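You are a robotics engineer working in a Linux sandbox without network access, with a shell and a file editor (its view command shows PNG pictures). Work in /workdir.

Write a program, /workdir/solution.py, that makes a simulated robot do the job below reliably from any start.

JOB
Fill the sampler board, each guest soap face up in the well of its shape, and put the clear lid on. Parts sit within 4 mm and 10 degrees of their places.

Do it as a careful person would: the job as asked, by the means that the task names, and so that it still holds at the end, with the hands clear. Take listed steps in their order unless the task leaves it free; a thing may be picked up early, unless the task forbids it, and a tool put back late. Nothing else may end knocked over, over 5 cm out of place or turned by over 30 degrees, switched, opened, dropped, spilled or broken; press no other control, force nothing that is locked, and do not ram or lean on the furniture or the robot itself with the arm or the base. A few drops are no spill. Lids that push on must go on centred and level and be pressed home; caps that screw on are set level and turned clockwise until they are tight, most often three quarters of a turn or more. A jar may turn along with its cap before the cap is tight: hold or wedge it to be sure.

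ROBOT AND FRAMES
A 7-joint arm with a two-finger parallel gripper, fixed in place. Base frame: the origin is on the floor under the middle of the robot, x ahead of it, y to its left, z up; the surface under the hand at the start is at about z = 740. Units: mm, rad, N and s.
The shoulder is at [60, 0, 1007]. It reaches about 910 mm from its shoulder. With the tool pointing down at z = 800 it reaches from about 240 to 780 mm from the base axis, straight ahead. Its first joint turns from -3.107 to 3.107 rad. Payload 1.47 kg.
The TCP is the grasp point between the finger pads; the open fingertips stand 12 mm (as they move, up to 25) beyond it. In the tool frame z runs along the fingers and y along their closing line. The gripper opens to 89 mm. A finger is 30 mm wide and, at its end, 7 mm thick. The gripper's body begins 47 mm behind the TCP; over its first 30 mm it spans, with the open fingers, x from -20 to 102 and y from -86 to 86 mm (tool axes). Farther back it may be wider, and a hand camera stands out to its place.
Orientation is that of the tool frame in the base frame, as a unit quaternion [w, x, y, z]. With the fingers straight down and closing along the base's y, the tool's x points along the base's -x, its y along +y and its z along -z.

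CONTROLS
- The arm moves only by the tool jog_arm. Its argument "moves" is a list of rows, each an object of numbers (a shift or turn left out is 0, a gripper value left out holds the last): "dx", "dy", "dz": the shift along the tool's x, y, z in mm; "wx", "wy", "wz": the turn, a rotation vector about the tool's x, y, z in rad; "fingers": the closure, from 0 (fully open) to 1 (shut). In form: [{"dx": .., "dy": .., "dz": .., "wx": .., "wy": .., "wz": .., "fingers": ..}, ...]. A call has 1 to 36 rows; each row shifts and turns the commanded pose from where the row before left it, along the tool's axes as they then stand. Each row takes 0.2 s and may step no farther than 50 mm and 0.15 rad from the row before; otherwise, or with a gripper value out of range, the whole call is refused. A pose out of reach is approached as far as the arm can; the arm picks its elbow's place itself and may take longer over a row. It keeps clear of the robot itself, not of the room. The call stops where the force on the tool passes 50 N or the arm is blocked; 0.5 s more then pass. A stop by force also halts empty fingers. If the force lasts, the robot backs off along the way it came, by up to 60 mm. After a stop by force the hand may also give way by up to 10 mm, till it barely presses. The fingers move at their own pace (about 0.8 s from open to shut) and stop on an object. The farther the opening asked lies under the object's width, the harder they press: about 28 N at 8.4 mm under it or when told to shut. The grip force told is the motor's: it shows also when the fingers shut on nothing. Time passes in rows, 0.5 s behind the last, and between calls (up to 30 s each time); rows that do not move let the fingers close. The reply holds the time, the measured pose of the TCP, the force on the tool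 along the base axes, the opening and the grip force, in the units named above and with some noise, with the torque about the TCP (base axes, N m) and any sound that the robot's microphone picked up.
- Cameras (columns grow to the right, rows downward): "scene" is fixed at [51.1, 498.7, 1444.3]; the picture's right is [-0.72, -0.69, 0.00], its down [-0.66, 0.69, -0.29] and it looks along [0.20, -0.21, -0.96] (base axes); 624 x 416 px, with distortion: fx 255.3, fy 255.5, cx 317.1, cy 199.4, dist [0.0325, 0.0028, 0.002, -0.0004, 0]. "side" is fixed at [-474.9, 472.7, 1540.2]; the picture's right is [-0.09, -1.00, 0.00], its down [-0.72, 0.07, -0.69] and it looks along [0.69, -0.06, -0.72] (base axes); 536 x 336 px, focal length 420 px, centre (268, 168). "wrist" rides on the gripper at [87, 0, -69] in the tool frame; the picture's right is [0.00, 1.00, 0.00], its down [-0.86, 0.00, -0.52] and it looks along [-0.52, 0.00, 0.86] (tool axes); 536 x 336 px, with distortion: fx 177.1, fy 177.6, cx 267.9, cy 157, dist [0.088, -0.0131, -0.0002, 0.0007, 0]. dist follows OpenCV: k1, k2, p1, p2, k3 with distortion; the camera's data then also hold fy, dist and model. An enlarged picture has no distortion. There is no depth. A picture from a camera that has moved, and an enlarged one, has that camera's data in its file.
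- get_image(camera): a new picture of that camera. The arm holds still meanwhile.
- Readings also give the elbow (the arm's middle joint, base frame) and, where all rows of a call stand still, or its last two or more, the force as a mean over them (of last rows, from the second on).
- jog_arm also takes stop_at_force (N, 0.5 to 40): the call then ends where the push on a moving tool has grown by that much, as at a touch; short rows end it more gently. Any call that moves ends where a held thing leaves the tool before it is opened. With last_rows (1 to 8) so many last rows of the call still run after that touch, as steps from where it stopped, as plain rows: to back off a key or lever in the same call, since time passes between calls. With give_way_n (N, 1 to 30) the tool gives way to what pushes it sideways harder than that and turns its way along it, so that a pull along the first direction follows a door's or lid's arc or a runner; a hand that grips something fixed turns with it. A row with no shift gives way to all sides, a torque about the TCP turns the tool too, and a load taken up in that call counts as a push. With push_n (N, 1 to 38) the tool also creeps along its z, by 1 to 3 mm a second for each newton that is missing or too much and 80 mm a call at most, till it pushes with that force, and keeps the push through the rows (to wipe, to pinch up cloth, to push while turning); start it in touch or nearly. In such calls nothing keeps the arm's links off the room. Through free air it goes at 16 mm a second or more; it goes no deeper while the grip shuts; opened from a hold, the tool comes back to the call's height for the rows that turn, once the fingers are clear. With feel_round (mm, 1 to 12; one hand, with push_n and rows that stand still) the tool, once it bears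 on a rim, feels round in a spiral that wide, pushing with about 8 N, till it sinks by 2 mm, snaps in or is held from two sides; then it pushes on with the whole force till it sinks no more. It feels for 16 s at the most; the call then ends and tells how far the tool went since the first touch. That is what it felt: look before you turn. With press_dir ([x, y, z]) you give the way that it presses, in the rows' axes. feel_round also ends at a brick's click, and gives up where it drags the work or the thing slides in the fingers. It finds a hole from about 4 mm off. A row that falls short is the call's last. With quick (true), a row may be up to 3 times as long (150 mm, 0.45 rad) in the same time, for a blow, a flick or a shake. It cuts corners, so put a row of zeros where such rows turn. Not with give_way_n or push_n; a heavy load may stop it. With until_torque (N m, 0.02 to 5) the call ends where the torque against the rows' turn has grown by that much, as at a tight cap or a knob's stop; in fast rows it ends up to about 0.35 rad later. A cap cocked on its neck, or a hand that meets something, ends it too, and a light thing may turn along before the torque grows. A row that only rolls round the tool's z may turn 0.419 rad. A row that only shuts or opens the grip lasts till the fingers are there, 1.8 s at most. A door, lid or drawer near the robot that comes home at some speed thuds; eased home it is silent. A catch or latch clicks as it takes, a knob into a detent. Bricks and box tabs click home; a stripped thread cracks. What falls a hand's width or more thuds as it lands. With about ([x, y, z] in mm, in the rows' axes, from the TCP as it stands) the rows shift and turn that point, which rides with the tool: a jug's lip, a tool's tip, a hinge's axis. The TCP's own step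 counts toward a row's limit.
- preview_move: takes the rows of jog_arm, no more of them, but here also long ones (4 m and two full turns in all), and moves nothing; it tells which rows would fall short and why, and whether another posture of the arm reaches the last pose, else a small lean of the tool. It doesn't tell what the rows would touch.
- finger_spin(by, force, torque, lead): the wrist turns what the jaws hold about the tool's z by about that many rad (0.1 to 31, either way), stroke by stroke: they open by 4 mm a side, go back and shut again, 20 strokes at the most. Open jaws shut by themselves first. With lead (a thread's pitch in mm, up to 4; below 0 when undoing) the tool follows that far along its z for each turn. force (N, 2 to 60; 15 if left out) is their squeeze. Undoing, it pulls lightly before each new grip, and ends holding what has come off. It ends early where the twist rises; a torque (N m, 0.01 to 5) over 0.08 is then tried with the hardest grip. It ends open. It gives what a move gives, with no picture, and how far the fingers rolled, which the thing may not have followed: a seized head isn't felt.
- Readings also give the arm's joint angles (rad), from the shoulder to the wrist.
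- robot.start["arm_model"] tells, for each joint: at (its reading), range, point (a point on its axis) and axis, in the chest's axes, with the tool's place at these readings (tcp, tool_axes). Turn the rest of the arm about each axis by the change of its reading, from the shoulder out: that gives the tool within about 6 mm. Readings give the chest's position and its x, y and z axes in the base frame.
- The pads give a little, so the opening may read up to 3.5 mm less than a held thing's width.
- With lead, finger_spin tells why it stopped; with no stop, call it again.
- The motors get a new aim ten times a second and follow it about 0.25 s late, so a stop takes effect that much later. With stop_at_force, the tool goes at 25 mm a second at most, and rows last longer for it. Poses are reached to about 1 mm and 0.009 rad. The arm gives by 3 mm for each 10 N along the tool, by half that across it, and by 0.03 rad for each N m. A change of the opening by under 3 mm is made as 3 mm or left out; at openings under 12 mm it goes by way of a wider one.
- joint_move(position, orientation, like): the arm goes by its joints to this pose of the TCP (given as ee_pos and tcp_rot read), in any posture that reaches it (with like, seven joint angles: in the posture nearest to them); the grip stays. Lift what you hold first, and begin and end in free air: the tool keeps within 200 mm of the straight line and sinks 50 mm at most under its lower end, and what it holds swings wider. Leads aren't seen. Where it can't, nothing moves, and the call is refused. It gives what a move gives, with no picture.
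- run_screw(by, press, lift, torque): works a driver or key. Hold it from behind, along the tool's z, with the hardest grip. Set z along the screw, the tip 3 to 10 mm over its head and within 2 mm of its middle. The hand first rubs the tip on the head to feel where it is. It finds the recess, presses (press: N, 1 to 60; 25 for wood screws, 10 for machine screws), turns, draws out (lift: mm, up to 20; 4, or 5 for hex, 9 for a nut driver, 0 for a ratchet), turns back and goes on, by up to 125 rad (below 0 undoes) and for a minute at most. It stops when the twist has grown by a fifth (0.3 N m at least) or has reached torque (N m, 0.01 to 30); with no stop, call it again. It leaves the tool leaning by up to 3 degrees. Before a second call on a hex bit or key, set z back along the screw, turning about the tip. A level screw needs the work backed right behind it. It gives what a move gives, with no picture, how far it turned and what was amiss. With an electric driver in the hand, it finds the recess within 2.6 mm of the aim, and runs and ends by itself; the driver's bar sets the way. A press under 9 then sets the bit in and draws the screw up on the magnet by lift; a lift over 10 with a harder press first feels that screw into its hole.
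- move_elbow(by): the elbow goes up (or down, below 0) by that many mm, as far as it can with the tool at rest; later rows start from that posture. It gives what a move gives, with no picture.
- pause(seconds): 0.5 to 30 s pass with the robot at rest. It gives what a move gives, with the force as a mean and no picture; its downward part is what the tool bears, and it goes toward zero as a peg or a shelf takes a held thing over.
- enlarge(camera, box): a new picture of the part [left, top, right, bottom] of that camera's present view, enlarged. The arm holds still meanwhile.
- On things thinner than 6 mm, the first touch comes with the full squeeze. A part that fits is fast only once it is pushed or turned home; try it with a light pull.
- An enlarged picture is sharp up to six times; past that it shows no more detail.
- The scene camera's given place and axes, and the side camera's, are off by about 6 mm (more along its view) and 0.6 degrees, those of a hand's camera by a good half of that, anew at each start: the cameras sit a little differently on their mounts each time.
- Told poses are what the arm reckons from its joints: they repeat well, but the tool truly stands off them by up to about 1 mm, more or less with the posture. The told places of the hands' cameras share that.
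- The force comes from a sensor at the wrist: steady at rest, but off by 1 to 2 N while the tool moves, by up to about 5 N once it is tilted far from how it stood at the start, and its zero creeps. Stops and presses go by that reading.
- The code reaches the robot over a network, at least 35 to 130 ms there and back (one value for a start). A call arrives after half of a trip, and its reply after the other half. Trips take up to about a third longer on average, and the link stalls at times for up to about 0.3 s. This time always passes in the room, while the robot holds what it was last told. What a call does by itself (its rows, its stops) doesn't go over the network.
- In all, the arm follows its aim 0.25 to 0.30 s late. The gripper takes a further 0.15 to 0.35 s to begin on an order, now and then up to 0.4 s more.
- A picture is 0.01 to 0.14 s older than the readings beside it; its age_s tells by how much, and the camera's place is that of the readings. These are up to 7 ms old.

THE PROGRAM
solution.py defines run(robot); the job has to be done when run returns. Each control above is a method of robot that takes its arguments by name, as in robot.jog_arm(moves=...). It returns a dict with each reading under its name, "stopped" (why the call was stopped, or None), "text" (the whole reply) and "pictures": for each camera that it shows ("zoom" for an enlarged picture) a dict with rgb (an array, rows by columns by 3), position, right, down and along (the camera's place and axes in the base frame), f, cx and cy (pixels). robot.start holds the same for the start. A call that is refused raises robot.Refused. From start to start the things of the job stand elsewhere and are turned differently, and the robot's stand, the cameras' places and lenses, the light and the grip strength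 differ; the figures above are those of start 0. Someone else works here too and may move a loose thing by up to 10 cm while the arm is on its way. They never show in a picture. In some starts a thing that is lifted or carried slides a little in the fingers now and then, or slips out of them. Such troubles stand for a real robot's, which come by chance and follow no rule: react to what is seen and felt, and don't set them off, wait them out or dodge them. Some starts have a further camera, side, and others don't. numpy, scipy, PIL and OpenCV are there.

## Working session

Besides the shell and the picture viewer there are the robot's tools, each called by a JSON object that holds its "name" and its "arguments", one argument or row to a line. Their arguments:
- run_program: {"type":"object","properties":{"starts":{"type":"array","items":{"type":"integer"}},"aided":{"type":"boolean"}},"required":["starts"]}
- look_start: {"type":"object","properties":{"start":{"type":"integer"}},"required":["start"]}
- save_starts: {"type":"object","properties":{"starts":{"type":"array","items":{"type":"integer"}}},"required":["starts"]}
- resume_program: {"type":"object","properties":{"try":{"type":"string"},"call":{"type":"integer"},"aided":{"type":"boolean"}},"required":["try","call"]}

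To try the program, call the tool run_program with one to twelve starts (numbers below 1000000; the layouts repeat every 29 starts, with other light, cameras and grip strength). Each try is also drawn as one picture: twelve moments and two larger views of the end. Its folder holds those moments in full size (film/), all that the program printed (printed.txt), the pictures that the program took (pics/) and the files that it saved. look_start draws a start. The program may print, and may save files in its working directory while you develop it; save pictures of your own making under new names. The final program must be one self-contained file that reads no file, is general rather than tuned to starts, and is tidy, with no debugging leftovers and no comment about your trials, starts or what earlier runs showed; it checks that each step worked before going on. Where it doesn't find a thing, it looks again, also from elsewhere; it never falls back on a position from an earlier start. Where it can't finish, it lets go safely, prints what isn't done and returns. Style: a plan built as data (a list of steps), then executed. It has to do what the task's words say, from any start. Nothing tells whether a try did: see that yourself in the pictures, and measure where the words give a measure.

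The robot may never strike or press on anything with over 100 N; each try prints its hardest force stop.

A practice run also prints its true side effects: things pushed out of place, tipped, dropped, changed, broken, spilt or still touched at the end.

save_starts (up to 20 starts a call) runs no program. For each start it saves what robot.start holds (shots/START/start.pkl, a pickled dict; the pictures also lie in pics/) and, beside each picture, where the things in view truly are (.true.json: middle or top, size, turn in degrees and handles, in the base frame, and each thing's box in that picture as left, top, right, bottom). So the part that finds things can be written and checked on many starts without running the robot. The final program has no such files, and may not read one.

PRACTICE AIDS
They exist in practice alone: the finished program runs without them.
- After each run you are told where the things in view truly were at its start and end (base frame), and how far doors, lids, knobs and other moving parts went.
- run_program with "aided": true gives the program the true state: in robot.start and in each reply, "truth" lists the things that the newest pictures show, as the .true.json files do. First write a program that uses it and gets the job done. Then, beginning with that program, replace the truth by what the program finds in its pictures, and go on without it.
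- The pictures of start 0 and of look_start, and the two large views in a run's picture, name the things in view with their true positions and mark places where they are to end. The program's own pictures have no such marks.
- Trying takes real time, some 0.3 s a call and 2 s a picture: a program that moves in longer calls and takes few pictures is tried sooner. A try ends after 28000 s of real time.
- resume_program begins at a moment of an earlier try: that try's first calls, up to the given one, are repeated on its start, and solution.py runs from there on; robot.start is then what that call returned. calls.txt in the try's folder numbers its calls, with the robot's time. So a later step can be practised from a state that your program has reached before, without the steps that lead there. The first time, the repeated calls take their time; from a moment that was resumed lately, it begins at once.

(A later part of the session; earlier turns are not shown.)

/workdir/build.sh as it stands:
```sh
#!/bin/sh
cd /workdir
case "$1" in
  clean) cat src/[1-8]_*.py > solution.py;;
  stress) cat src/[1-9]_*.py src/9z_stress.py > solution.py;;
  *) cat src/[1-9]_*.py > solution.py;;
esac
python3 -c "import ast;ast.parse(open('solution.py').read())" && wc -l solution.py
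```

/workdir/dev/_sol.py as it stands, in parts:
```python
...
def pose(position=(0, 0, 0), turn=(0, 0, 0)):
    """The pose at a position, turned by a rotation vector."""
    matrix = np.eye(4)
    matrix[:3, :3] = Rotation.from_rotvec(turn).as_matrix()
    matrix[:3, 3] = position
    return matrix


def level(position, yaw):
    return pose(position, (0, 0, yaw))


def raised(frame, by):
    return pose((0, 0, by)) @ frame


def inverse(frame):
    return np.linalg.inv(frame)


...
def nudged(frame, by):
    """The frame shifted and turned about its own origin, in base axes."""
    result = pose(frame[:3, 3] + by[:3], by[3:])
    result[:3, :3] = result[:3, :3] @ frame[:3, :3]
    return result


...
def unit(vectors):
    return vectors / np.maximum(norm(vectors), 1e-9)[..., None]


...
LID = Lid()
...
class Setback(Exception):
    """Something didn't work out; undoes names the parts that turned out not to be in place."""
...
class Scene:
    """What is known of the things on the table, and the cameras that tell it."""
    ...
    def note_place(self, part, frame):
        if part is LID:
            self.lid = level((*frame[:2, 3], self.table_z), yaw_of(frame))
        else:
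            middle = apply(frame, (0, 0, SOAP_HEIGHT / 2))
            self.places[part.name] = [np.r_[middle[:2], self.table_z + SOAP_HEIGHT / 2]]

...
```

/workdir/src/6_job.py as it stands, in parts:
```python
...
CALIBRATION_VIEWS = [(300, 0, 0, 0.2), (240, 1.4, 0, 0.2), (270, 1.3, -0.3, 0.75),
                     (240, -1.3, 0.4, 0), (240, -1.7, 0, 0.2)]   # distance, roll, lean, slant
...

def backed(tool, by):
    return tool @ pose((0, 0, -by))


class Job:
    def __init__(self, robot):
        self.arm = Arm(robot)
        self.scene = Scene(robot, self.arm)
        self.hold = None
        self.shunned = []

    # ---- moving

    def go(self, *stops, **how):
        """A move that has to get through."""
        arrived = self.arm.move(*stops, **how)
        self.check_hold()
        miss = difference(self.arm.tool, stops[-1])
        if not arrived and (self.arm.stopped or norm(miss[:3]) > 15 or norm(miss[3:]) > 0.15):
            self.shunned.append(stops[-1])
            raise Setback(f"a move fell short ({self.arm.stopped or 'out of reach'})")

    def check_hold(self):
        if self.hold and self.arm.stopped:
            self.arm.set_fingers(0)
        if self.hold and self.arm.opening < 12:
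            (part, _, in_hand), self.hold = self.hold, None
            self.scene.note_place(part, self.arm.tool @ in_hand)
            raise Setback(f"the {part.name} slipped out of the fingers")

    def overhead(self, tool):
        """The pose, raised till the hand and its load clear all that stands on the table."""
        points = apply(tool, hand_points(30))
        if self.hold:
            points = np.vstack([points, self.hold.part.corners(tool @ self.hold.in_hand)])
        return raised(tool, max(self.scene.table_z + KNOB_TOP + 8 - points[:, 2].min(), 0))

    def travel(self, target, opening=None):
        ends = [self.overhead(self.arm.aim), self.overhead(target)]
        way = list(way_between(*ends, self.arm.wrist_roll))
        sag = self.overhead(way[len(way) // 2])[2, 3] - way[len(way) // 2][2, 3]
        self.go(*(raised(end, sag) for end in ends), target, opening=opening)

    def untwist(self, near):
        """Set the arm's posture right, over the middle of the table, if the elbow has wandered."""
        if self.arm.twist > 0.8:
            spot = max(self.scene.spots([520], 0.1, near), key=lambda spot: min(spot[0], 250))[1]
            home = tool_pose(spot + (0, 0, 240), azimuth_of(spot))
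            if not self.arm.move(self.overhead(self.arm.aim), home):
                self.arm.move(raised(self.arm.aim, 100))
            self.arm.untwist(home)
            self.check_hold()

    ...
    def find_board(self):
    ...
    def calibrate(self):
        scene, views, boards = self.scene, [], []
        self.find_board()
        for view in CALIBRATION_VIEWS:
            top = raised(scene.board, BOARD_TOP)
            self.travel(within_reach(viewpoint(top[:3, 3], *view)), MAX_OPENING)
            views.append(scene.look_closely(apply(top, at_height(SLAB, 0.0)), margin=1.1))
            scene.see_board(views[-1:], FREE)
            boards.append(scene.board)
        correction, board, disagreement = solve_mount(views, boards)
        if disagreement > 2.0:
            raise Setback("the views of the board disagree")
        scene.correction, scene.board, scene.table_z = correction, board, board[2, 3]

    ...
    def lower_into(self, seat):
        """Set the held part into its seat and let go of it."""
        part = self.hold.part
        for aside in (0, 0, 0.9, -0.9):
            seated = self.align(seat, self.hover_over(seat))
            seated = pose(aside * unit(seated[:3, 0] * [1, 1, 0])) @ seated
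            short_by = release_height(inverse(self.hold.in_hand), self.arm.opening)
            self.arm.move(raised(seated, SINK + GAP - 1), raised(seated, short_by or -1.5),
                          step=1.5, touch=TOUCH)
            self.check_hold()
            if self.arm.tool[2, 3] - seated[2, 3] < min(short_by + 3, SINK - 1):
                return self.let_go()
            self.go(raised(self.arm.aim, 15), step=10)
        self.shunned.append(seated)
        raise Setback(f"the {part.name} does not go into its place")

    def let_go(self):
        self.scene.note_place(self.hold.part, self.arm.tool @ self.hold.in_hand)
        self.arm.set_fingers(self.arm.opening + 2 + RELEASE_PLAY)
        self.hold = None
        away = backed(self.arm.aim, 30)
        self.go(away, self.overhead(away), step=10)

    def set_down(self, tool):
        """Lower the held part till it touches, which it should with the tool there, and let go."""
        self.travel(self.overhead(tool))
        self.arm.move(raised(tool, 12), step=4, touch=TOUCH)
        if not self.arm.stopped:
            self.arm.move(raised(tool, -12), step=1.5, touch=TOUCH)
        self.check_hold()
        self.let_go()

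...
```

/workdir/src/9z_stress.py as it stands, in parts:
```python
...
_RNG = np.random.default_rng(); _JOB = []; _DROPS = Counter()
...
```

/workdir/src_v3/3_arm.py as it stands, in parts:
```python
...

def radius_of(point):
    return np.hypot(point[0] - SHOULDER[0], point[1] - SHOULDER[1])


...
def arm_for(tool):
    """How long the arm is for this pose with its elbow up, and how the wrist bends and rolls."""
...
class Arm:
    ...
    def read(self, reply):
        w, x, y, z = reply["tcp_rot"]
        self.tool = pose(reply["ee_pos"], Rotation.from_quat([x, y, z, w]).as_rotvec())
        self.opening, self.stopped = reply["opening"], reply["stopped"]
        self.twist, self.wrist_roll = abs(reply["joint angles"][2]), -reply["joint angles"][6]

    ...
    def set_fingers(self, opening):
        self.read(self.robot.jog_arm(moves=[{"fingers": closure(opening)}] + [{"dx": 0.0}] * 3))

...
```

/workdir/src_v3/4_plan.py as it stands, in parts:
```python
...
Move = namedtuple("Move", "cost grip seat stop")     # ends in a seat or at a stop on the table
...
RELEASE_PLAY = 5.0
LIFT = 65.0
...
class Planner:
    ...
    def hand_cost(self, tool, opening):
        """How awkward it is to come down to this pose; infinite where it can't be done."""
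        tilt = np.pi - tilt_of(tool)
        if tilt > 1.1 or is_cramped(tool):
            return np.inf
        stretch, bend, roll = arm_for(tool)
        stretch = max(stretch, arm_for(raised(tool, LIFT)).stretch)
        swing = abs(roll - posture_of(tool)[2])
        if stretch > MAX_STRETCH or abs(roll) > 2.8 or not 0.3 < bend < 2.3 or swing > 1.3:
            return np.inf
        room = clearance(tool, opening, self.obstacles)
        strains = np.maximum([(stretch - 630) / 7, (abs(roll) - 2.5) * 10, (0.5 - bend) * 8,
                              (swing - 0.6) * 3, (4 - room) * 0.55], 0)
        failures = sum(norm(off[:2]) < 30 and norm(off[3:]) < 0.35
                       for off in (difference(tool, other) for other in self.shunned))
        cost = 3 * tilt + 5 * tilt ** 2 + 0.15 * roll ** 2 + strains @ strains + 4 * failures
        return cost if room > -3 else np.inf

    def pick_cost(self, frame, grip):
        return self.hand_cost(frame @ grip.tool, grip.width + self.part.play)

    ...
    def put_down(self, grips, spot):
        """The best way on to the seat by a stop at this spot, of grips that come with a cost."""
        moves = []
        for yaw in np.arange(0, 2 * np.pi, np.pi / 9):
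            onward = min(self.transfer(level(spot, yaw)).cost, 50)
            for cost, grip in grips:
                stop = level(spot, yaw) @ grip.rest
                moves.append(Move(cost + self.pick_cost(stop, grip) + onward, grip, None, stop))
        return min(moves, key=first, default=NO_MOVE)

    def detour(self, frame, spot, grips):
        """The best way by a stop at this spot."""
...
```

```bash
cd /workdir && python3 - <<'EOF'
p='src/6_job.py'; s=open(p).read()
s=s.replace('''def backed(tool, by):
    return tool @ pose((0, 0, -by))


''','')
s=s.replace('''    def untwist(self, near):
        """Set the arm's posture right, over the middle of the table, if the elbow has wandered."""
        if self.arm.twist > 0.8:''','''    def untwist(self, near, limit=0.8):
        """Set the arm's posture right, over the middle of the table, if the elbow has wandered."""
        if self.arm.twist > limit:''')
s=s.replace('''        self.find_board()
        for view in CALIBRATION_VIEWS:''','''        self.find_board()
        self.untwist(scene.board[:3, 3], limit=0.35)
        for view in CALIBRATION_VIEWS:''')
old=s[s.index("    def let_go(self):"):s.index("    def set_down(self, tool):")]
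new='''    def let_go(self, play):
        self.scene.note_place(self.hold.part, self.arm.tool @ self.hold.in_hand)
        self.arm.set_fingers(self.arm.opening + play)
        self.hold = None
        away = withdrawn(self.arm.aim)
        self.go(away, self.overhead(away), step=10)

'''
s=s.replace(old,new)
s=s.replace("return self.let_go()","return self.let_go(RELEASE_PLAY + 2)")
s=s.replace('''        self.check_hold()
        self.let_go()
''','''        self.check_hold()
        self.let_go(self.hold.part.play)
''')
s=s.replace('''            self.let_go()

    # ---- the soaps''','''            self.let_go(RELEASE_PLAY + 2)

    # ---- the soaps''')
open(p,'w').write(s)
p='src/3_arm.py'; s=open(p).read()
s=s.replace('''def radius_of(point):''','''def backed(tool, by):
    return tool @ pose((0, 0, -by))


def withdrawn(tool):
    """Where the hand goes from a part it has let go; a finger under the part must not lift it."""
    if abs(tool[2, 1]) < 0.5:
        return backed(tool, 30)
    return pose(-35 * unit(tool[:3, 2] * [1, 1, 0])) @ tool


def radius_of(point):''',1)
open(p,'w').write(s)
p='src/4_plan.py'; s=open(p).read()
s=s.replace('''        stretch = max(stretch, arm_for(raised(tool, LIFT)).stretch)
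''','''        stretch = max(stretch, *(arm_for(above).stretch for above in (
            raised(tool, LIFT), raised(backed(tool, 30), LIFT - 25))))
''')
s=s.replace('''                stop = level(spot, yaw) @ grip.rest
                moves.append(Move(cost + self.pick_cost(stop, grip) + onward, grip, None, stop))
''','''                stop = level(spot, yaw) @ grip.rest
                there = max(self.hand_cost(tool, grip.width + self.part.play)
                            for tool in (stop @ grip.tool, withdrawn(stop @ grip.tool)))
                moves.append(Move(cost + there + onward, grip, None, stop))
''')
open(p,'w').write(s)
p='src/9z_stress.py'; s=open(p).read()
s+='''_OTHER = 0.12
_find_soap0 = Job.find_soap
def _find_soap(self, soap):
    if _RNG.random() < _OTHER * 0.6:
        print('   [%d] STRESS: forgetting the %s' % (_N[0], soap.name)); self.scene.places[soap.name] = []
    return _find_soap0(self, soap)
Job.find_soap = _find_soap
_find_lid0 = Job.find_lid
def _find_lid(self):
    if _RNG.random() < 0.3:
        print('   [%d] STRESS: forgetting the lid' % _N[0]); self.scene.lid = None
    return _find_lid0(self)
Job.find_lid = _find_lid
_lower0 = Job.lower_into
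def _lower(self, seat):
    r = _RNG.random(); k = 2.5 if self.hold.part is LID else 1
    if r < _OTHER * k:
        a = _RNG.uniform(0, 6.3); d = _RNG.uniform(20, 100); y = _RNG.uniform(-.5, .5)
        print('   [%d] STRESS: board belief off by %.0f mm, %.2f rad' % (_N[0], d, y))
        self.scene.board = nudged(self.scene.board, np.array([d * np.cos(a), d * np.sin(a), 0, 0, 0, y]))
    elif r < 1.7 * _OTHER * k:
        print('   [%d] STRESS: pretending a bad hold' % _N[0])
        self.travel(self.overhead(self.scene.board @ seat @ inverse(self.hold.in_hand)))
        raise Setback('pretended')
    return _lower0(self, seat)
Job.lower_into = _lower
_scene0 = Scene.__init__
def _scene(self, robot, arm):
    _scene0(self, robot, arm)
    if _RNG.random() < 0.6:
        print('STRESS: no side camera'); self.first_views.pop('side', None)
Scene.__init__ = _scene
_SOAP_CHANCE, _LID_CHANCE = 0.35, 0.5
'''
open(p,'w').write(s)
EOF
grep -n "let_go" src/6_job.py; ./build.sh stress && python3 -c "import solution" && cd dev && python3 t_plan.py 1 4 11 19 20 28
```

```text
221:                return self.let_go(RELEASE_PLAY + 2)
226:    def let_go(self, play):
240:        self.let_go(self.hold.part.play)
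271:            self.let_go(RELEASE_PLAY + 2)
1900 solution.py
1 diamond r852/537 12.3 DETOUR(direct inf) tilt 0.60 1s; square r814/594 8.8 DETOUR(direct 14.6) tilt 0.60 2s; oval r760/512 6.3 DETOUR(direct 9.6) tilt 0.37 2s; 6.9s
4 triangle r832/531 8.5 DETOUR(direct inf) tilt 0.53 1s; 3.4s
11 clover r609/800 5.9 tilt 0.37 1s; drop r533/770 5.4 tilt 0.30 1s; 3.8s
19 diamond r788/489 13.1 tilt 0.37 1s; oval r797/562 12.3 tilt 0.45 2s; 5.5s
20 oval r851/490 16.8 DETOUR(direct inf) tilt 0.70 4s; 6.7s
28 oval r845/361 16.9 DETOUR(direct inf) tilt 0.52 4s; 5.9s
```

{"name": "run_program", "arguments": {
  "starts": [20,3,6,18,24,25],
  "aided": true
}}

```text
start 20: the program ran to its end; ended at 553 s after 353 calls; force stops 0; side effects: none; picture: runs/016_start20/film.png
truly, at the start (base frame, mm): sampler board middle [606.0, 60.0, 750.0], turned -179.0 degrees; heart guest soap middle [450.0, 226.0, 752.0], turned -71.0 degrees; star guest soap middle [551.0, -86.0, 752.0], turned -163.0 degrees; hexagon guest soap middle [409.0, 604.0, 752.0], turned -139.0 degrees; oval guest soap middle [777.0, 459.0, 752.0], turned -167.0 degrees; moon guest soap middle [369.0, -27.0, 752.0], turned -35.0 degrees; clover guest soap middle [407.0, 419.0, 752.0], turned -53.0 degrees; drop guest soap middle [359.0, 72.0, 752.0], turned -117.0 degrees; square guest soap middle [534.0, 284.0, 752.0], turned 93.0 degrees; triangle guest soap middle [529.0, 199.0, 752.0], turned 17.0 degrees; diamond guest soap middle [648.0, 227.0, 752.0], turned -8.0 degrees; clear sampler lid middle [554.0, -211.0, 771.0], turned -7.0 degrees
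truly, at the end (base frame, mm): sampler board middle [606.0, 60.0, 750.0], turned -179.0 degrees; heart guest soap middle [721.0, 32.0, 762.0], turned -178.0 degrees; star guest soap middle [664.0, 29.0, 762.0], turned -179.0 degrees; hexagon guest soap middle [607.0, 30.0, 762.0], turned -180.0 degrees; oval guest soap middle [549.0, 30.0, 762.0], turned 0.0 degrees; moon guest soap middle [494.0, 29.0, 762.0], turned -180.0 degrees; clover guest soap middle [721.0, 92.0, 762.0], turned -89.0 degrees; drop guest soap middle [663.0, 90.0, 762.0], turned 180.0 degrees; square guest soap middle [606.0, 90.0, 762.0], turned 88.0 degrees; triangle guest soap middle [545.0, 92.0, 762.0], turned 61.0 degrees; diamond guest soap middle [493.0, 89.0, 762.0], turned 1.0 degrees; clear sampler lid middle [607.0, 60.0, 780.0], turned -179.0 degrees
0.1  -0.12  0.05 -0.    0.    0.07]
   [315] misfit 0.90 [-0.74  0.18 14.09  2.7  -1.98  6.33]
   [319] fit shows_seated   q 0.87 n  85 [ 0.46  0.25 -0.47  2.37  0.54 -5.01]
done: seat the oval soap
   [321] fit see_board      q 1.00 n 111 [-0.21  0.11  0.01  0.02  0.01  2.42]
   [322] fit see_board      q 1.00 n 144 [ 0.01  0.19  0.06  0.06  0.01 -2.03]
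   [322] fit shows_seated   q 1.00 n 113 [ 0.26 -0.12 -0.07  0.84  0.09  9.11]
   [322] fit shows_seated   q 1.00 n  98 [0.57 0.01 0.04 0.06 0.59 1.23]
   [322] fit shows_seated   q 1.00 n 115 [ 0.06  0.57 -0.21  0.21 -0.39  3.57]
   [322] fit shows_seated   q 0.95 n 116 [ 0.01  0.14 -0.09  0.39  0.35 11.17]
   [322] fit shows_seated   q 1.00 n 114 [ 0.56  0.48 -0.2   0.07  0.73 -0.75]
   [322] fit shows_seated   q 0.95 n  91 [ 0.59  0.13  0.09  0.09  0.43 -5.72]
   [322] fit shows_seated   q 1.00 n  85 [ 0.76  0.17 -0.18 -0.16  0.79 -0.09]
   [322] fit shows_seated   q 0.93 n 120 [ -0.46  -0.07  -0.01   0.15  -0.95 -15.14]
   [322] fit shows_seated   q 0.91 n  70 [ 0.21 -0.13  0.03  0.28  0.24 -6.88]
   [322] fit shows_seated   q 0.92 n  92 [ 0.24  0.17 -0.12  0.19 -0.03 -5.81]
done: check the wells
   [322] STRESS: forgetting the lid
   [329] fit find_lid       q 0.86 n 442 [ -0.23   0.97  -0.09  -0.06  -0.14 -16.79]
   [329] best_move cost 0.6 direct 
   [331] fit measure_again  q 1.00 n 403 [-0.82  0.22  0.36 -0.36  0.14 -2.45]
   [334] fit measure_again  q 1.00 n 249 [-0.49  0.11 -0.1  -0.21  0.06 -0.93]
   [334] pick ('lid', array([ 553.65, -210.57,  739.2 ]), 'tilt 0.00 width 27.8 opening 28.0 roll -1.20 twist 0.20', array([ 1.13,  0.89, -0.  , -2.29,  0.44,  1.85])) 
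   [334] STRESS: board belief off by 84 mm, 0.13 rad
   [337] fit_held_lid q 0.85 n 246 [ 0.33 -1.02  0.07 -4.82  2.43 -7.74] 
   [338] fit see_board      q 0.01 n 211 [  0.59   0.09   0.     0.    -0.   -76.21]
   [338] fit see_board      q 0.92 n 278 [-0.09  1.25  0.08  0.05 -0.02  6.49]
   [338] fit see_board      q 0.96 n 267 [-0.1   1.25  0.07  0.04 -0.02  6.56]
   [338] misfit 105.78 [-37.64 -74.58  60.05   1.04  -6.31 133.73]
   [338] STRESS: dropping the lid at row 5
put the lid on: the lid slipped out of the fingers
   [345] fit find_lid       q 0.54 n 431 [-0.24  1.82  0.31 -0.39 -0.02 10.19]
   [351] fit_fallen_lid q 0.93 n 1288 [606.82  59.71 749.2 ] yaw 1 tilt 0 (3.8 s)
done: put the lid on
   [353] fit check_lid      q 1.00 n 414 [ 0.38 -0.02 -0.04 -6.02 -1.71 -1.67]
done: check the lid
calls 353 pics 154 real 400 cpu 72

start 3: the program ran to its end; ended at 558 s after 340 calls; force stops 0; side effects: none; picture: runs/016_start3/film.png
truly, at the start (base frame, mm): sampler board middle [500.0, 115.0, 750.0], turned -91.0 degrees; heart guest soap middle [523.0, 335.0, 752.0], turned -176.0 degrees; star guest soap middle [637.0, -38.0, 752.0], turned -88.0 degrees; hexagon guest soap middle [377.0, 259.0, 752.0], turned -63.0 degrees; oval guest soap middle [696.0, 448.0, 752.0], turned 154.0 degrees; moon guest soap middle [330.0, -234.0, 752.0], turned 21.0 degrees; clover guest soap middle [759.0, 316.0, 752.0], turned -51.0 degrees; drop guest soap middle [514.0, -82.0, 752.0], turned 115.0 degrees; square guest soap middle [338.0, 96.0, 752.0], turned -72.0 degrees; triangle guest soap middle [705.0, 52.0, 752.0], turned 90.0 degrees; diamond guest soap middle [439.0, 372.0, 752.0], turned -91.0 degrees; clear sampler lid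 middle [604.0, -257.0, 771.0], turned -170.0 degrees
truly, at the end (base frame, mm): sampler board middle [500.0, 115.0, 750.0], turned -91.0 degrees; heart guest soap middle [532.0, 228.0, 762.0], turned -91.0 degrees; star guest soap middle [533.0, 171.0, 762.0], turned -91.0 degrees; hexagon guest soap middle [531.0, 113.0, 762.0], turned -151.0 degrees; oval guest soap middle [530.0, 57.0, 762.0], turned 89.0 degrees; moon guest soap middle [528.0, 2.0, 762.0], turned -91.0 degrees; clover guest soap middle [473.0, 230.0, 762.0], turned -91.0 degrees; drop guest soap middle [472.0, 172.0, 762.0], turned -91.0 degrees; square guest soap middle [471.0, 115.0, 762.0], turned -92.0 degrees; triangle guest soap middle [467.0, 54.0, 762.0], turned 149.0 degrees; diamond guest soap middle [469.0, 2.0, 762.0], turned -91.0 degrees; clear sampler lid middle [500.0, 114.0, 780.0], turned -91.0 degrees
 0.12 -2.79]
   [297] fit shows_seated   q 1.00 n  71 [-0.01  0.76 -0.18 -0.75 -0.05  2.43]
   [297] fit shows_seated   q 0.99 n 119 [  0.04   0.19  -0.04  -0.1   -0.08 -15.54]
   [297] fit shows_seated   q 0.92 n  77 [-0.04  0.29  0.03 -0.31 -0.06 -0.78]
   [297] fit shows_seated   q 1.00 n  96 [ 0.53  0.35 -0.2   0.08  0.03  6.59]
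done: check the wells
   [300] fit find_lid       q 0.90 n 439 [-0.42  1.38 -0.18  0.28 -0.59 -1.45]
   [300] best_move cost 0.2 direct 
   [302] fit measure_again  q 1.00 n 401 [-0.35 -0.16  0.34  0.07  0.09 -1.36]
   [305] fit measure_again  q 1.00 n 241 [-0.6  -0.51  0.04 -0.01  0.05 -1.95]
   [305] pick ('lid', array([ 603.75, -256.15,  740.32]), 'tilt 0.00 width 27.8 opening 27.5 roll -0.81 twist 0.31', array([ 1.16,  0.35,  0.58, -3.09,  0.95,  0.42])) 
   [305] STRESS: pretending a bad hold
   [305] STRESS: dropping the lid at row 7
put the lid on: the lid slipped out of the fingers
   [312] fit find_lid       q 0.35 n 442 [-1.56 -1.21 -0.    0.03  0.01  6.56]
   [318] fit_fallen_lid q 0.89 n 1326 [552.98 -82.81 758.6 ] yaw 44 tilt 15 (3.4 s)
   [318] best_move cost 1.1 direct 
   [320] fit measure_again  q 0.97 n 374 [-0.05  0.39 -0.51 -0.47 -0.59 -0.79]
   [323] fit measure_again  q 0.99 n 247 [-0.21  0.   -0.16 -0.33 -0.25 -3.12]
   [323] pick ('lid', array([552.98, -82.81, 758.6 ]), 'tilt 0.19 width 27.8 opening 27.5 roll -0.42 twist 0.21', array([ 1.24,  0.26, -0.04, -3.11,  1.19,  4.76])) 
   [323] STRESS: board belief off by 31 mm, -0.19 rad
   [326] fit_held_lid q 0.96 n 247 [ 0.35 -0.04 -0.1  -0.22  8.53 -0.3 ] 
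   [327] fit see_board      q 0.96 n 355 [ 25.49 -17.     0.07   0.03  -0.   193.4 ]
   [327] misfit 63.75 [ -25.87   17.47   58.94    4.95   -8.14 -194.79]
   [330] fit_held_lid q 0.96 n 249 [-0.07 -0.03  0.03 -0.61 -0.06 -0.48] 
   [331] fit see_board      q 0.94 n 241 [ 0.07 -0.23 -0.09 -0.02 -0.08 -0.03]
   [331] misfit 1.61 [-0.81  0.39 59.21  2.5   0.44  4.24]
   [334] fit_held_lid q 0.93 n 248 [ 0.05 -0.04 -0.05  0.12  0.32  0.44] 
   [334] fit glimpse_board  q 0.63 n 115 [ 0.01  0.05 -0.02  0.   -0.04 -0.16]
   [334] misfit 0.82 [-0.3   0.32 14.6  -2.16  0.41 -2.38]
   [335] stop: stopped in row 12: the force on the tool changed by as much as was asked; the commanded po [0.3, 0.4, -1.9] 27.5
   [335] short [ 0.09 -0.    1.83 -1.82  0.96 -2.45]
done: put the lid on
   [340] fit check_lid      q 0.95 n 413 [-0.55 -0.35  0.35  4.04 -8.19 -1.85]
done: check the lid
calls 340 pics 147 real 407 cpu 68

start 6: the program ran to its end; ended at 830 s after 510 calls; force stops 0; side effects: none; picture: runs/016_start6/film.png
truly, at the start (base frame, mm): sampler board middle [531.0, 74.0, 750.0], turned 167.0 degrees; heart guest soap middle [691.0, 318.0, 752.0], turned -118.0 degrees; star guest soap middle [457.0, -139.0, 752.0], turned 22.0 degrees; hexagon guest soap middle [439.0, 313.0, 752.0], turned -122.0 degrees; oval guest soap middle [471.0, 460.0, 752.0], turned -77.0 degrees; moon guest soap middle [303.0, 41.0, 752.0], turned 3.0 degrees; clover guest soap middle [337.0, 403.0, 752.0], turned -166.0 degrees; drop guest soap middle [631.0, -83.0, 752.0], turned -53.0 degrees; square guest soap middle [618.0, 261.0, 752.0], turned 94.0 degrees; triangle guest soap middle [348.0, 326.0, 752.0], turned 135.0 degrees; diamond guest soap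 middle [675.0, 418.0, 752.0], turned -96.0 degrees; clear sampler lid middle [557.0, -294.0, 771.0], turned 171.0 degrees
truly, at the end (base frame, mm): sampler board middle [532.0, 74.0, 750.0], turned 167.0 degrees; heart guest soap middle [636.0, 20.0, 762.0], turned 168.0 degrees; star guest soap middle [580.0, 34.0, 762.0], turned 22.0 degrees; hexagon guest soap middle [526.0, 45.0, 762.0], turned 47.0 degrees; oval guest soap middle [470.0, 59.0, 762.0], turned -13.0 degrees; moon guest soap middle [415.0, 70.0, 762.0], turned 167.0 degrees; clover guest soap middle [650.0, 77.0, 762.0], turned 167.0 degrees; drop guest soap middle [595.0, 90.0, 762.0], turned 166.0 degrees; square guest soap middle [538.0, 104.0, 762.0], turned 166.0 degrees; triangle guest soap middle [479.0, 120.0, 762.0], turned 44.0 degrees; diamond guest soap middle [427.0, 129.0, 762.0], turned -13.0 degrees; clear sampler lid middle [532.0, 74.0, 780.0], turned -13.0 degrees
len_lid q 0.87 n 1304 [ 557.4  -293.42  740.68] yaw 171 tilt 1 (3.2 s)
   [457] best_move cost 0.5 direct 
   [459] fit measure_again  q 0.97 n 385 [-0.6   0.16 -0.09 -1.03  0.2  -2.38]
   [462] fit measure_again  q 1.00 n 236 [-0.73  0.28 -0.54 -0.52  0.13 -2.02]
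   [462] pick ('lid', array([ 557.4 , -293.42,  740.68]), 'tilt 0.01 width 27.8 opening 27.8 roll -0.95 twist 0.50', array([-0.08,  0.98, -0.19, -4.  , -1.  ,  4.5 ])) 
   [462] STRESS: dropping the lid at row 17
put the lid on: the lid slipped out of the fingers
   [469] fit find_lid       q 0.44 n 421 [-0.19 -2.26 -0.04  0.24 -0.12  5.31]
   [475] fit_fallen_lid q 0.83 n 939 [541.59 -47.41 761.62] yaw 106 tilt 10 (2.9 s)
   [475] best_move cost 0.9 direct 
   [477] fit measure_again  q 0.85 n 400 [ 0.27 -0.56  0.09 -0.07  0.86 -0.97]
   [480] fit measure_again  q 0.92 n 232 [ 0.4  -0.71  0.24 -0.08  0.3  -1.39]
   [480] pick ('lid', array([541.59, -47.41, 761.62]), 'tilt 0.17 width 27.8 opening 27.8 roll 0.73 twist 0.34', array([-0.23,  1.17, -0.94, -0.05,  2.78,  3.55])) 
   [480] STRESS: pretending a bad hold
put the lid on: pretended
   [485] stop: stopped in row 10: the force on the tool changed by as much as was asked; the commanded po [-0.1, -0.4, -1.3] 28.1
   [485] short [-0.27  0.66 14.65  0.38  6.31  0.31]
   [492] fit find_lid       q 0.88 n 434 [-2.28 -0.48  0.    0.19 -0.59 -0.39]
   [492] best_move cost 0.2 direct 
   [494] fit measure_again  q 0.89 n 386 [ 0.8   0.57  0.16  0.26 -0.3   0.56]
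   [497] fit measure_again  q 0.94 n 234 [-0.57 -0.13 -0.22  0.08 -0.17 -0.9 ]
   [497] pick ('lid', array([583.94, 367.35, 740.34]), 'tilt 0.00 width 27.8 opening 27.8 roll -0.04 twist 0.12', array([-0.55, -0.4 , -0.46,  3.01, -4.12,  0.57])) 
   [500] fit_held_lid q 0.91 n 235 [ 0.16  0.01 -0.06 -0.02  0.49 -1.34] 
   [501] fit see_board      q 0.99 n 210 [ 0.09 -0.19 -0.22  0.08 -0.08 -0.86]
   [501] misfit 0.70 [ 0.31  0.57 58.78  0.04  3.51 -0.27]
   [504] fit_held_lid q 0.97 n 230 [-0.04 -0.01  0.04 -0.2   0.83  0.01] 
   [504] fit glimpse_board  q 0.83 n  95 [ 0.    0.07 -0.14  0.09  0.03  0.25]
   [504] misfit 0.51 [ 0.45 -0.02 14.44  3.85 -5.63 -0.58]
   [505] stop: stopped in row 13: the force on the tool changed by as much as was asked; the commanded po [0.1, -0.2, -1.9] 27.8
   [505] short [ 0.9  -0.22  1.36 -2.08 -2.34  4.23]
done: put the lid on
   [510] fit check_lid      q 0.89 n 411 [ 0.42  0.06  0.27  6.63 -6.74  6.27]
done: check the lid
calls 510 pics 208 real 591 cpu 109

start 18: the program ran to its end; ended at 685 s after 402 calls; force stops 0; side effects: none; picture: runs/016_start18/film.png
truly, at the start (base frame, mm): sampler board middle [620.0, 132.0, 750.0], turned 38.0 degrees; heart guest soap middle [334.0, 306.0, 752.0], turned 107.0 degrees; star guest soap middle [558.0, -59.0, 752.0], turned -176.0 degrees; hexagon guest soap middle [407.0, 303.0, 752.0], turned -144.0 degrees; oval guest soap middle [516.0, 341.0, 752.0], turned 50.0 degrees; moon guest soap middle [393.0, 15.0, 752.0], turned 26.0 degrees; clover guest soap middle [344.0, 507.0, 752.0], turned -88.0 degrees; drop guest soap middle [357.0, 112.0, 752.0], turned 171.0 degrees; square guest soap middle [585.0, 576.0, 752.0], turned 78.0 degrees;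 triangle guest soap middle [596.0, 427.0, 752.0], turned -62.0 degrees; diamond guest soap middle [499.0, 594.0, 752.0], turned -132.0 degrees; clear sampler lid middle [405.0, -270.0, 771.0], turned -73.0 degrees
truly, at the end (base frame, mm): sampler board middle [620.0, 132.0, 750.0], turned 38.0 degrees; heart guest soap middle [512.0, 86.0, 762.0], turned 38.0 degrees; star guest soap middle [556.0, 119.0, 762.0], turned 179.0 degrees; hexagon guest soap middle [602.0, 156.0, 762.0], turned -142.0 degrees; oval guest soap middle [646.0, 192.0, 762.0], turned 37.0 degrees; moon guest soap middle [691.0, 225.0, 762.0], turned 38.0 degrees; clover guest soap middle [549.0, 38.0, 762.0], turned 128.0 degrees; drop guest soap middle [592.0, 75.0, 762.0], turned 38.0 degrees; square guest soap middle [638.0, 108.0, 762.0], turned -52.0 degrees; triangle guest soap middle [689.0, 144.0, 762.0], turned -82.0 degrees; diamond guest soap middle [729.0, 179.0, 762.0], turned -141.0 degrees; clear sampler lid middle [620.0, 132.0, 780.0], turned -142.0 degrees
 0.19 -0.09 -0.17  0.62 -1.89]
   [359] fit shows_seated   q 0.98 n 107 [ 0.2   0.12 -0.13  0.04 -0.36  1.04]
   [359] fit shows_seated   q 1.00 n 114 [ 0.31  0.09 -0.16 -0.21 -0.38  3.36]
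   [359] fit shows_seated   q 1.00 n 100 [ 0.05 -0.26  0.    0.46 -0.42 -1.65]
   [359] fit shows_seated   q 1.00 n  94 [ 0.52  0.12 -0.02 -0.18  0.54  8.58]
   [359] fit shows_seated   q 1.00 n  91 [-0.19  0.31 -0.   -0.19 -0.44  1.57]
   [359] fit shows_seated   q 1.00 n  96 [-0.52  0.23  0.07 -0.09 -0.66  3.21]
   [359] fit shows_seated   q 1.00 n  94 [-0.33  0.28 -0.01 -0.53 -0.95 -5.35]
done: check the wells
   [359] STRESS: forgetting the lid
   [366] fit find_lid       q 0.94 n 432 [-1.79  0.5  -0.07  0.31  0.01 18.4 ]
   [366] best_move cost 0.3 direct 
   [368] fit measure_again  q 0.87 n 376 [-0.21  0.42 -0.08  0.32 -0.38 -1.26]
   [371] fit measure_again  q 0.88 n 255 [-0.45  0.06  0.08  0.01 -0.1   0.12]
   [371] pick ('lid', array([ 404.09, -271.06,  739.57]), 'tilt 0.00 width 27.8 opening 27.6 roll 1.04 twist 0.36', array([-0.39, -0.56,  0.06,  3.66,  0.11, -0.56])) 
   [371] STRESS: pretending a bad hold
   [371] STRESS: dropping the lid at row 10
put the lid on: the lid slipped out of the fingers
   [378] fit find_lid       q 0.37 n 442 [-1.39  1.5   0.   -0.01  0.22  3.62]
   [384] fit_fallen_lid q 0.89 n 1252 [542.51 -11.   761.76] yaw 65 tilt 8 (3.7 s)
   [384] best_move cost 0.7 direct 
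   [386] fit measure_again  q 0.97 n 374 [-0.32 -0.58 -0.11  0.33  0.16 -4.49]
   [389] fit measure_again  q 0.99 n 254 [-0.92 -1.3   0.    0.08  0.31 -2.75]
   [389] pick ('lid', array([542.51, -11.  , 761.76]), 'tilt 0.13 width 27.8 opening 27.6 roll -0.18 twist 0.12', array([-0.36,  1.28, -0.61, -2.5 , -1.03,  3.59])) 
   [392] fit_held_lid q 0.89 n 261 [-0.17 -0.76  0.05 -3.92 -5.76 -3.28] 
   [393] fit see_board      q 0.99 n 211 [-0.15  0.16  0.01 -0.04 -0.01 -0.49]
   [393] misfit 1.20 [ 1.17  0.21 58.87 -0.57  1.78  0.08]
   [396] fit_held_lid q 0.93 n 258 [ 0.18 -0.09 -0.06 -0.13 -0.5  -0.42] 
   [396] fit glimpse_board  q 0.97 n  94 [ 0.08 -0.04 -0.2  -0.08 -0.03 -0.09]
   [396] misfit 0.54 [ 0.21 -0.29 13.83 -0.35  2.33  1.18]
   [397] stop: stopped in row 13: the force on the tool changed by as much as was asked; the commanded po [-0.1, 0.2, -2.4] 27.6
   [397] short [ 0.81 -0.08  0.8  -1.88  1.49 -1.38]
done: put the lid on
   [402] fit check_lid      q 1.00 n 413 [ 0.47  0.11  0.52  1.71 -3.72 -1.74]
done: check the lid
calls 402 pics 175 real 488 cpu 93

start 24: the program ran to its end; ended at 777 s after 427 calls; force stops 0; side effects: none; picture: runs/016_start24/film.png
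truly, at the start (base frame, mm): sampler board middle [611.0, 93.0, 750.0], turned -179.0 degrees; heart guest soap middle [434.0, 393.0, 752.0], turned 83.0 degrees; star guest soap middle [282.0, 176.0, 752.0], turned 18.0 degrees; hexagon guest soap middle [379.0, 217.0, 752.0], turned -41.0 degrees; oval guest soap middle [515.0, 229.0, 752.0], turned 57.0 degrees; moon guest soap middle [312.0, 112.0, 752.0], turned 84.0 degrees; clover guest soap middle [335.0, 418.0, 752.0], turned 53.0 degrees; drop guest soap middle [389.0, -97.0, 752.0], turned 99.0 degrees; square guest soap middle [636.0, 559.0, 752.0], turned -142.0 degrees; triangle guest soap middle [426.0, 292.0, 752.0], turned -21.0 degrees; diamond guest soap middle [306.0, 543.0, 752.0], turned -32.0 degrees; clear sampler lid middle [449.0, -297.0, 771.0], turned -155.0 degrees
truly, at the end (base frame, mm): sampler board middle [611.0, 93.0, 750.0], turned -179.0 degrees; heart guest soap middle [725.0, 65.0, 762.0], turned -180.0 degrees; star guest soap middle [669.0, 65.0, 762.0], turned -35.0 degrees; hexagon guest soap middle [610.0, 63.0, 762.0], turned -60.0 degrees; oval guest soap middle [554.0, 64.0, 762.0], turned -180.0 degrees; moon guest soap middle [498.0, 62.0, 762.0], turned -179.0 degrees; clover guest soap middle [725.0, 125.0, 762.0], turned 1.0 degrees; drop guest soap middle [667.0, 123.0, 762.0], turned -179.0 degrees; square guest soap middle [610.0, 123.0, 762.0], turned -90.0 degrees; triangle guest soap middle [549.0, 125.0, 762.0], turned 61.0 degrees; diamond guest soap middle [496.0, 122.0, 762.0], turned -179.0 degrees; clear sampler lid middle [611.0, 93.0, 780.0], turned -179.0 degrees
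0.08 -0.12 -0.14 -1.4 ]
   [386] pick ('lid', array([ 449.74, -294.89,  740.2 ]), 'tilt 0.00 width 27.8 opening 28.1 roll -0.35 twist 0.38', array([0.42, 0.09, 0.79, 0.38, 3.91, 2.56])) 
   [386] STRESS: board belief off by 91 mm, 0.25 rad
   [386] STRESS: dropping the lid at row 14
put the lid on: the lid slipped out of the fingers
   [393] fit find_lid       q 0.58 n 442 [  2.43  -1.22   0.19  -0.09   0.42 -11.99]
   [399] fit_fallen_lid q 0.91 n 1283 [ 572.32 -127.93  751.65] yaw 116 tilt 4 (3.5 s)
   [399] best_move cost 0.6 direct 
   [401] fit measure_again  q 0.98 n 399 [-0.11  0.11 -0.51 -0.03  0.05  1.17]
   [404] fit measure_again  q 0.98 n 224 [-0.   -0.45  0.06 -0.03  0.16  0.48]
   [404] pick ('lid', array([ 572.32, -127.93,  751.65]), 'tilt 0.07 width 27.8 opening 27.7 roll 0.82 twist 0.06', array([-0.32,  0.35, -1.14, -1.69, -2.34, -3.82])) 
   [404] STRESS: board belief off by 53 mm, -0.15 rad
   [407] fit_held_lid q 0.96 n 219 [-0.39 -0.01  0.08 -0.72 -8.24  3.34] 
   [408] fit see_board      q 0.16 n 232 [ -5.43   1.41  -0.07  -0.02  -0.03 -50.38]
   [408] fit see_board      q 0.66 n 165 [  1.12 -19.86  -0.17  -0.02  -0.02  12.13]
   [408] fit see_board      q 0.76 n 155 [ 0.86  2.7  -0.19  0.02 -0.03 12.18]
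   [408] misfit 112.07 [  9.39 -95.29  57.55  12.42   1.9  103.95]
   [411] fit_held_lid q 1.00 n 218 [ 0.11 -0.02 -0.01 -0.1  -0.31 -0.35] 
   [412] fit see_board      q 0.97 n 233 [-0.22  0.92 -0.05 -0.05 -0.01  0.13]
   [412] misfit 1.19 [ 0.85 -0.09 58.49  1.05 -2.73 -2.98]
   [415] fit_held_lid q 0.99 n 219 [-0.08 -0.02 -0.07  0.31  0.02 -0.68] 
   [415] fit glimpse_board  q 0.94 n 108 [ 0.02 -0.02  0.06  0.01 -0.05  0.2 ]
   [415] misfit 1.47 [-0.15  0.41 14.6   1.14 -1.09  6.13]
   [418] fit_held_lid q 1.00 n 220 [ 0.13 -0.01  0.07 -0.47  0.08  0.42] 
   [418] fit glimpse_board  q 0.93 n 109 [-0.16  0.02  0.12 -0.01  0.29 -0.37]
   [418] misfit 1.36 [ 0.5  -0.66 13.99  0.81 -0.78 -3.24]
   [421] fit_held_lid q 1.00 n 218 [-0.05 -0.01  0.05 -0.42  0.21  0.16] 
   [421] fit glimpse_board  q 0.94 n 109 [ 0.13 -0.   -0.04 -0.01 -0.05 -0.17]
   [421] misfit 0.91 [-0.48 -0.15 15.22 -4.99  6.66 -2.96]
   [422] stop: stopped in row 14: the force on the tool changed by as much as was asked; the commanded po [-0.8, -1.3, -3.1] 27.7
   [422] short [ 0.03  0.27  1.86 -1.37  3.91  2.93]
done: put the lid on
   [427] fit check_lid      q 1.00 n 420 [ 0.49  0.19  0.15 -2.34 -2.86  3.03]
done: check the lid
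calls 427 pics 182 real 577 cpu 130

start 25: the program ran to its end; ended at 538 s after 338 calls; force stops 0; side effects: none; picture: runs/016_start25/film.png
truly, at the start (base frame, mm): sampler board middle [581.0, 143.0, 750.0], turned 85.0 degrees; heart guest soap middle [373.0, 522.0, 752.0], turned 20.0 degrees; star guest soap middle [437.0, 155.0, 752.0], turned -9.0 degrees; hexagon guest soap middle [447.0, 448.0, 752.0], turned 117.0 degrees; oval guest soap middle [323.0, 654.0, 752.0], turned 148.0 degrees; moon guest soap middle [307.0, 155.0, 752.0], turned 143.0 degrees; clover guest soap middle [371.0, 259.0, 752.0], turned 51.0 degrees; drop guest soap middle [336.0, 6.0, 752.0], turned 154.0 degrees; square guest soap middle [447.0, 365.0, 752.0], turned -136.0 degrees; triangle guest soap middle [248.0, 461.0, 752.0], turned -164.0 degrees; diamond guest soap middle [659.0, 509.0, 752.0], turned -93.0 degrees; clear sampler lid middle [466.0, -168.0, 771.0], turned -176.0 degrees
truly, at the end (base frame, mm): sampler board middle [581.0, 143.0, 750.0], turned 85.0 degrees; heart guest soap middle [542.0, 33.0, 762.0], turned 84.0 degrees; star guest soap middle [546.0, 91.0, 762.0], turned 13.0 degrees; hexagon guest soap middle [552.0, 145.0, 762.0], turned 25.0 degrees; oval guest soap middle [557.0, 202.0, 762.0], turned 85.0 degrees; moon guest soap middle [561.0, 258.0, 762.0], turned 85.0 degrees; clover guest soap middle [602.0, 26.0, 762.0], turned 85.0 degrees; drop guest soap middle [605.0, 84.0, 762.0], turned 85.0 degrees; square guest soap middle [612.0, 140.0, 762.0], turned 175.0 degrees; triangle guest soap middle [618.0, 193.0, 762.0], turned -154.0 degrees; diamond guest soap middle [621.0, 254.0, 762.0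], turned -95.0 degrees; clear sampler lid middle [582.0, 143.0, 780.0], turned -95.0 degrees
  0.02 -0.23 -0.5   7.33]
   [283] fit shows_seated   q 1.00 n  92 [ 0.63 -0.16 -0.22 -0.07 -0.04 -1.72]
done: check the wells
   [286] fit find_lid       q 0.87 n 433 [-1.46  1.33 -0.22  0.08 -0.57 -5.88]
   [286] best_move cost 0.2 direct 
   [288] fit measure_again  q 1.00 n 401 [-0.05  0.44  0.06 -0.14 -0.47 -1.02]
   [291] fit measure_again  q 1.00 n 235 [ 0.76  0.04 -0.19 -0.23  0.04 -1.14]
   [291] pick ('lid', array([ 468.19, -168.49,  739.78]), 'tilt 0.00 width 27.8 opening 27.6 roll -0.91 twist 0.73', array([ 0.45, -0.31, -0.42, -2.59, -1.28,  4.26])) 
   [291] STRESS: board belief off by 62 mm, 0.01 rad
   [291] STRESS: dropping the lid at row 7
put the lid on: the lid slipped out of the fingers
   [298] fit find_lid       q 0.37 n 420 [-2.17 -1.22  0.    0.06 -0.03 11.61]
   [304] fit_fallen_lid q 0.86 n 1326 [525.23 -75.   757.77] yaw 35 tilt 15 (3.5 s)
   [304] best_move cost 1.0 direct 
   [306] fit measure_again  q 0.94 n 373 [-0.42  0.75 -0.73 -0.14 -0.39 -1.75]
   [309] fit measure_again  q 0.83 n 264 [ 0.7   0.66 -0.24 -0.53 -0.35 -0.57]
   [309] pick ('lid', array([525.23, -75.  , 757.77]), 'tilt 0.11 width 27.8 opening 27.6 roll -0.49 twist 0.65', array([ 0.42,  0.03,  0.47, -3.03,  1.07, -0.57])) 
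   [312] fit_held_lid q 1.00 n 273 [ 2.37 -0.    3.52 -2.25 56.29  2.35] 
   [313] fit see_board      q 0.05 n 252 [ 7.15 -2.08 -0.   -0.   -0.   31.95]
   [313] fit see_board      q 0.80 n 210 [ 5.11 -1.92 -0.41 -0.2  -0.16 24.98]
   [313] fit see_board      q 0.76 n 192 [ 4.97 -1.88 -0.36 -0.17 -0.1  22.5 ]
   [313] misfit 61.06 [ 36.29 -47.87  57.19  -7.88 -55.54   6.08]
   [316] fit_held_lid q 0.97 n 259 [-0.13 -0.02 -0.03 -0.17  0.11  0.05] 
   [317] fit see_board      q 0.93 n 227 [-6.08  0.91  0.08 -0.02 -0.16 -4.09]
   [317] misfit 7.59 [ 6.47 -0.37 60.38 -2.18 -0.24  7.14]
   [320] fit_held_lid q 0.98 n 262 [-0.04 -0.03 -0.04  0.5   0.05 -0.53] 
   [320] fit glimpse_board  q 0.85 n 110 [-0.11 -0.02 -0.02 -0.07 -0.14  0.18]
   [320] misfit 0.58 [-0.25 -0.07 14.36 -2.2   0.13 -1.89]
done: put the lid on
   [325] fit check_lid      q 0.93 n 411 [  0.53  -1.34   0.28   9.57 -16.11  -6.14]
check the lid: the lid is not seated
   [330] fit find_lid       q 0.50 n 442 [ 4.19 10.74  0.4  -0.06  0.51 18.81]
   [336] fit_fallen_lid q 0.95 n 1250 [583.85 142.58 750.58] yaw 85 tilt 1 (3.4 s)
done: put the lid on
   [338] fit check_lid      q 0.96 n 402 [ 0.64 -0.45  0.26 -2.88 -1.81 -0.53]
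done: check the lid
calls 338 pics 146 real 393 cpu 70
```

```bash
cd /workdir && ls && cat build.sh && wc -l src/* && ls runs | tail -30
```

```text
build.sh
dev
pics
runs
shots
solution.py
src
src_v1
src_v2
src_v3
start0
v
#!/bin/sh
cd /workdir
case "$1" in
  clean) cat src/[1-8]_*.py > solution.py;;
  stress) cat src/[1-9]_*.py src/9z_stress.py > solution.py;;
  *) cat src/[1-9]_*.py > solution.py;;
esac
python3 -c "import ast;ast.parse(open('solution.py').read())" && wc -l solution.py
  263 src/1_parts.py
  567 src/2_vision.py
  171 src/3_arm.py
  186 src/4_plan.py
  146 src/5_scene.py
  424 src/6_job.py
   83 src/9_dev.py
   60 src/9z_stress.py
 1900 total
010_start5
010_start6
010_start7
010_start8
010_start9
011_start12
011_start13
012_start14
012_start15
012_start16
012_start17
012_start18
013_start4
014_start12
014_start13
014_start14
015_start1
015_start11
015_start17
015_start19
015_start2
015_start20
015_start28
015_start7
016_start18
016_start20
016_start24
016_start25
016_start3
016_start6
```

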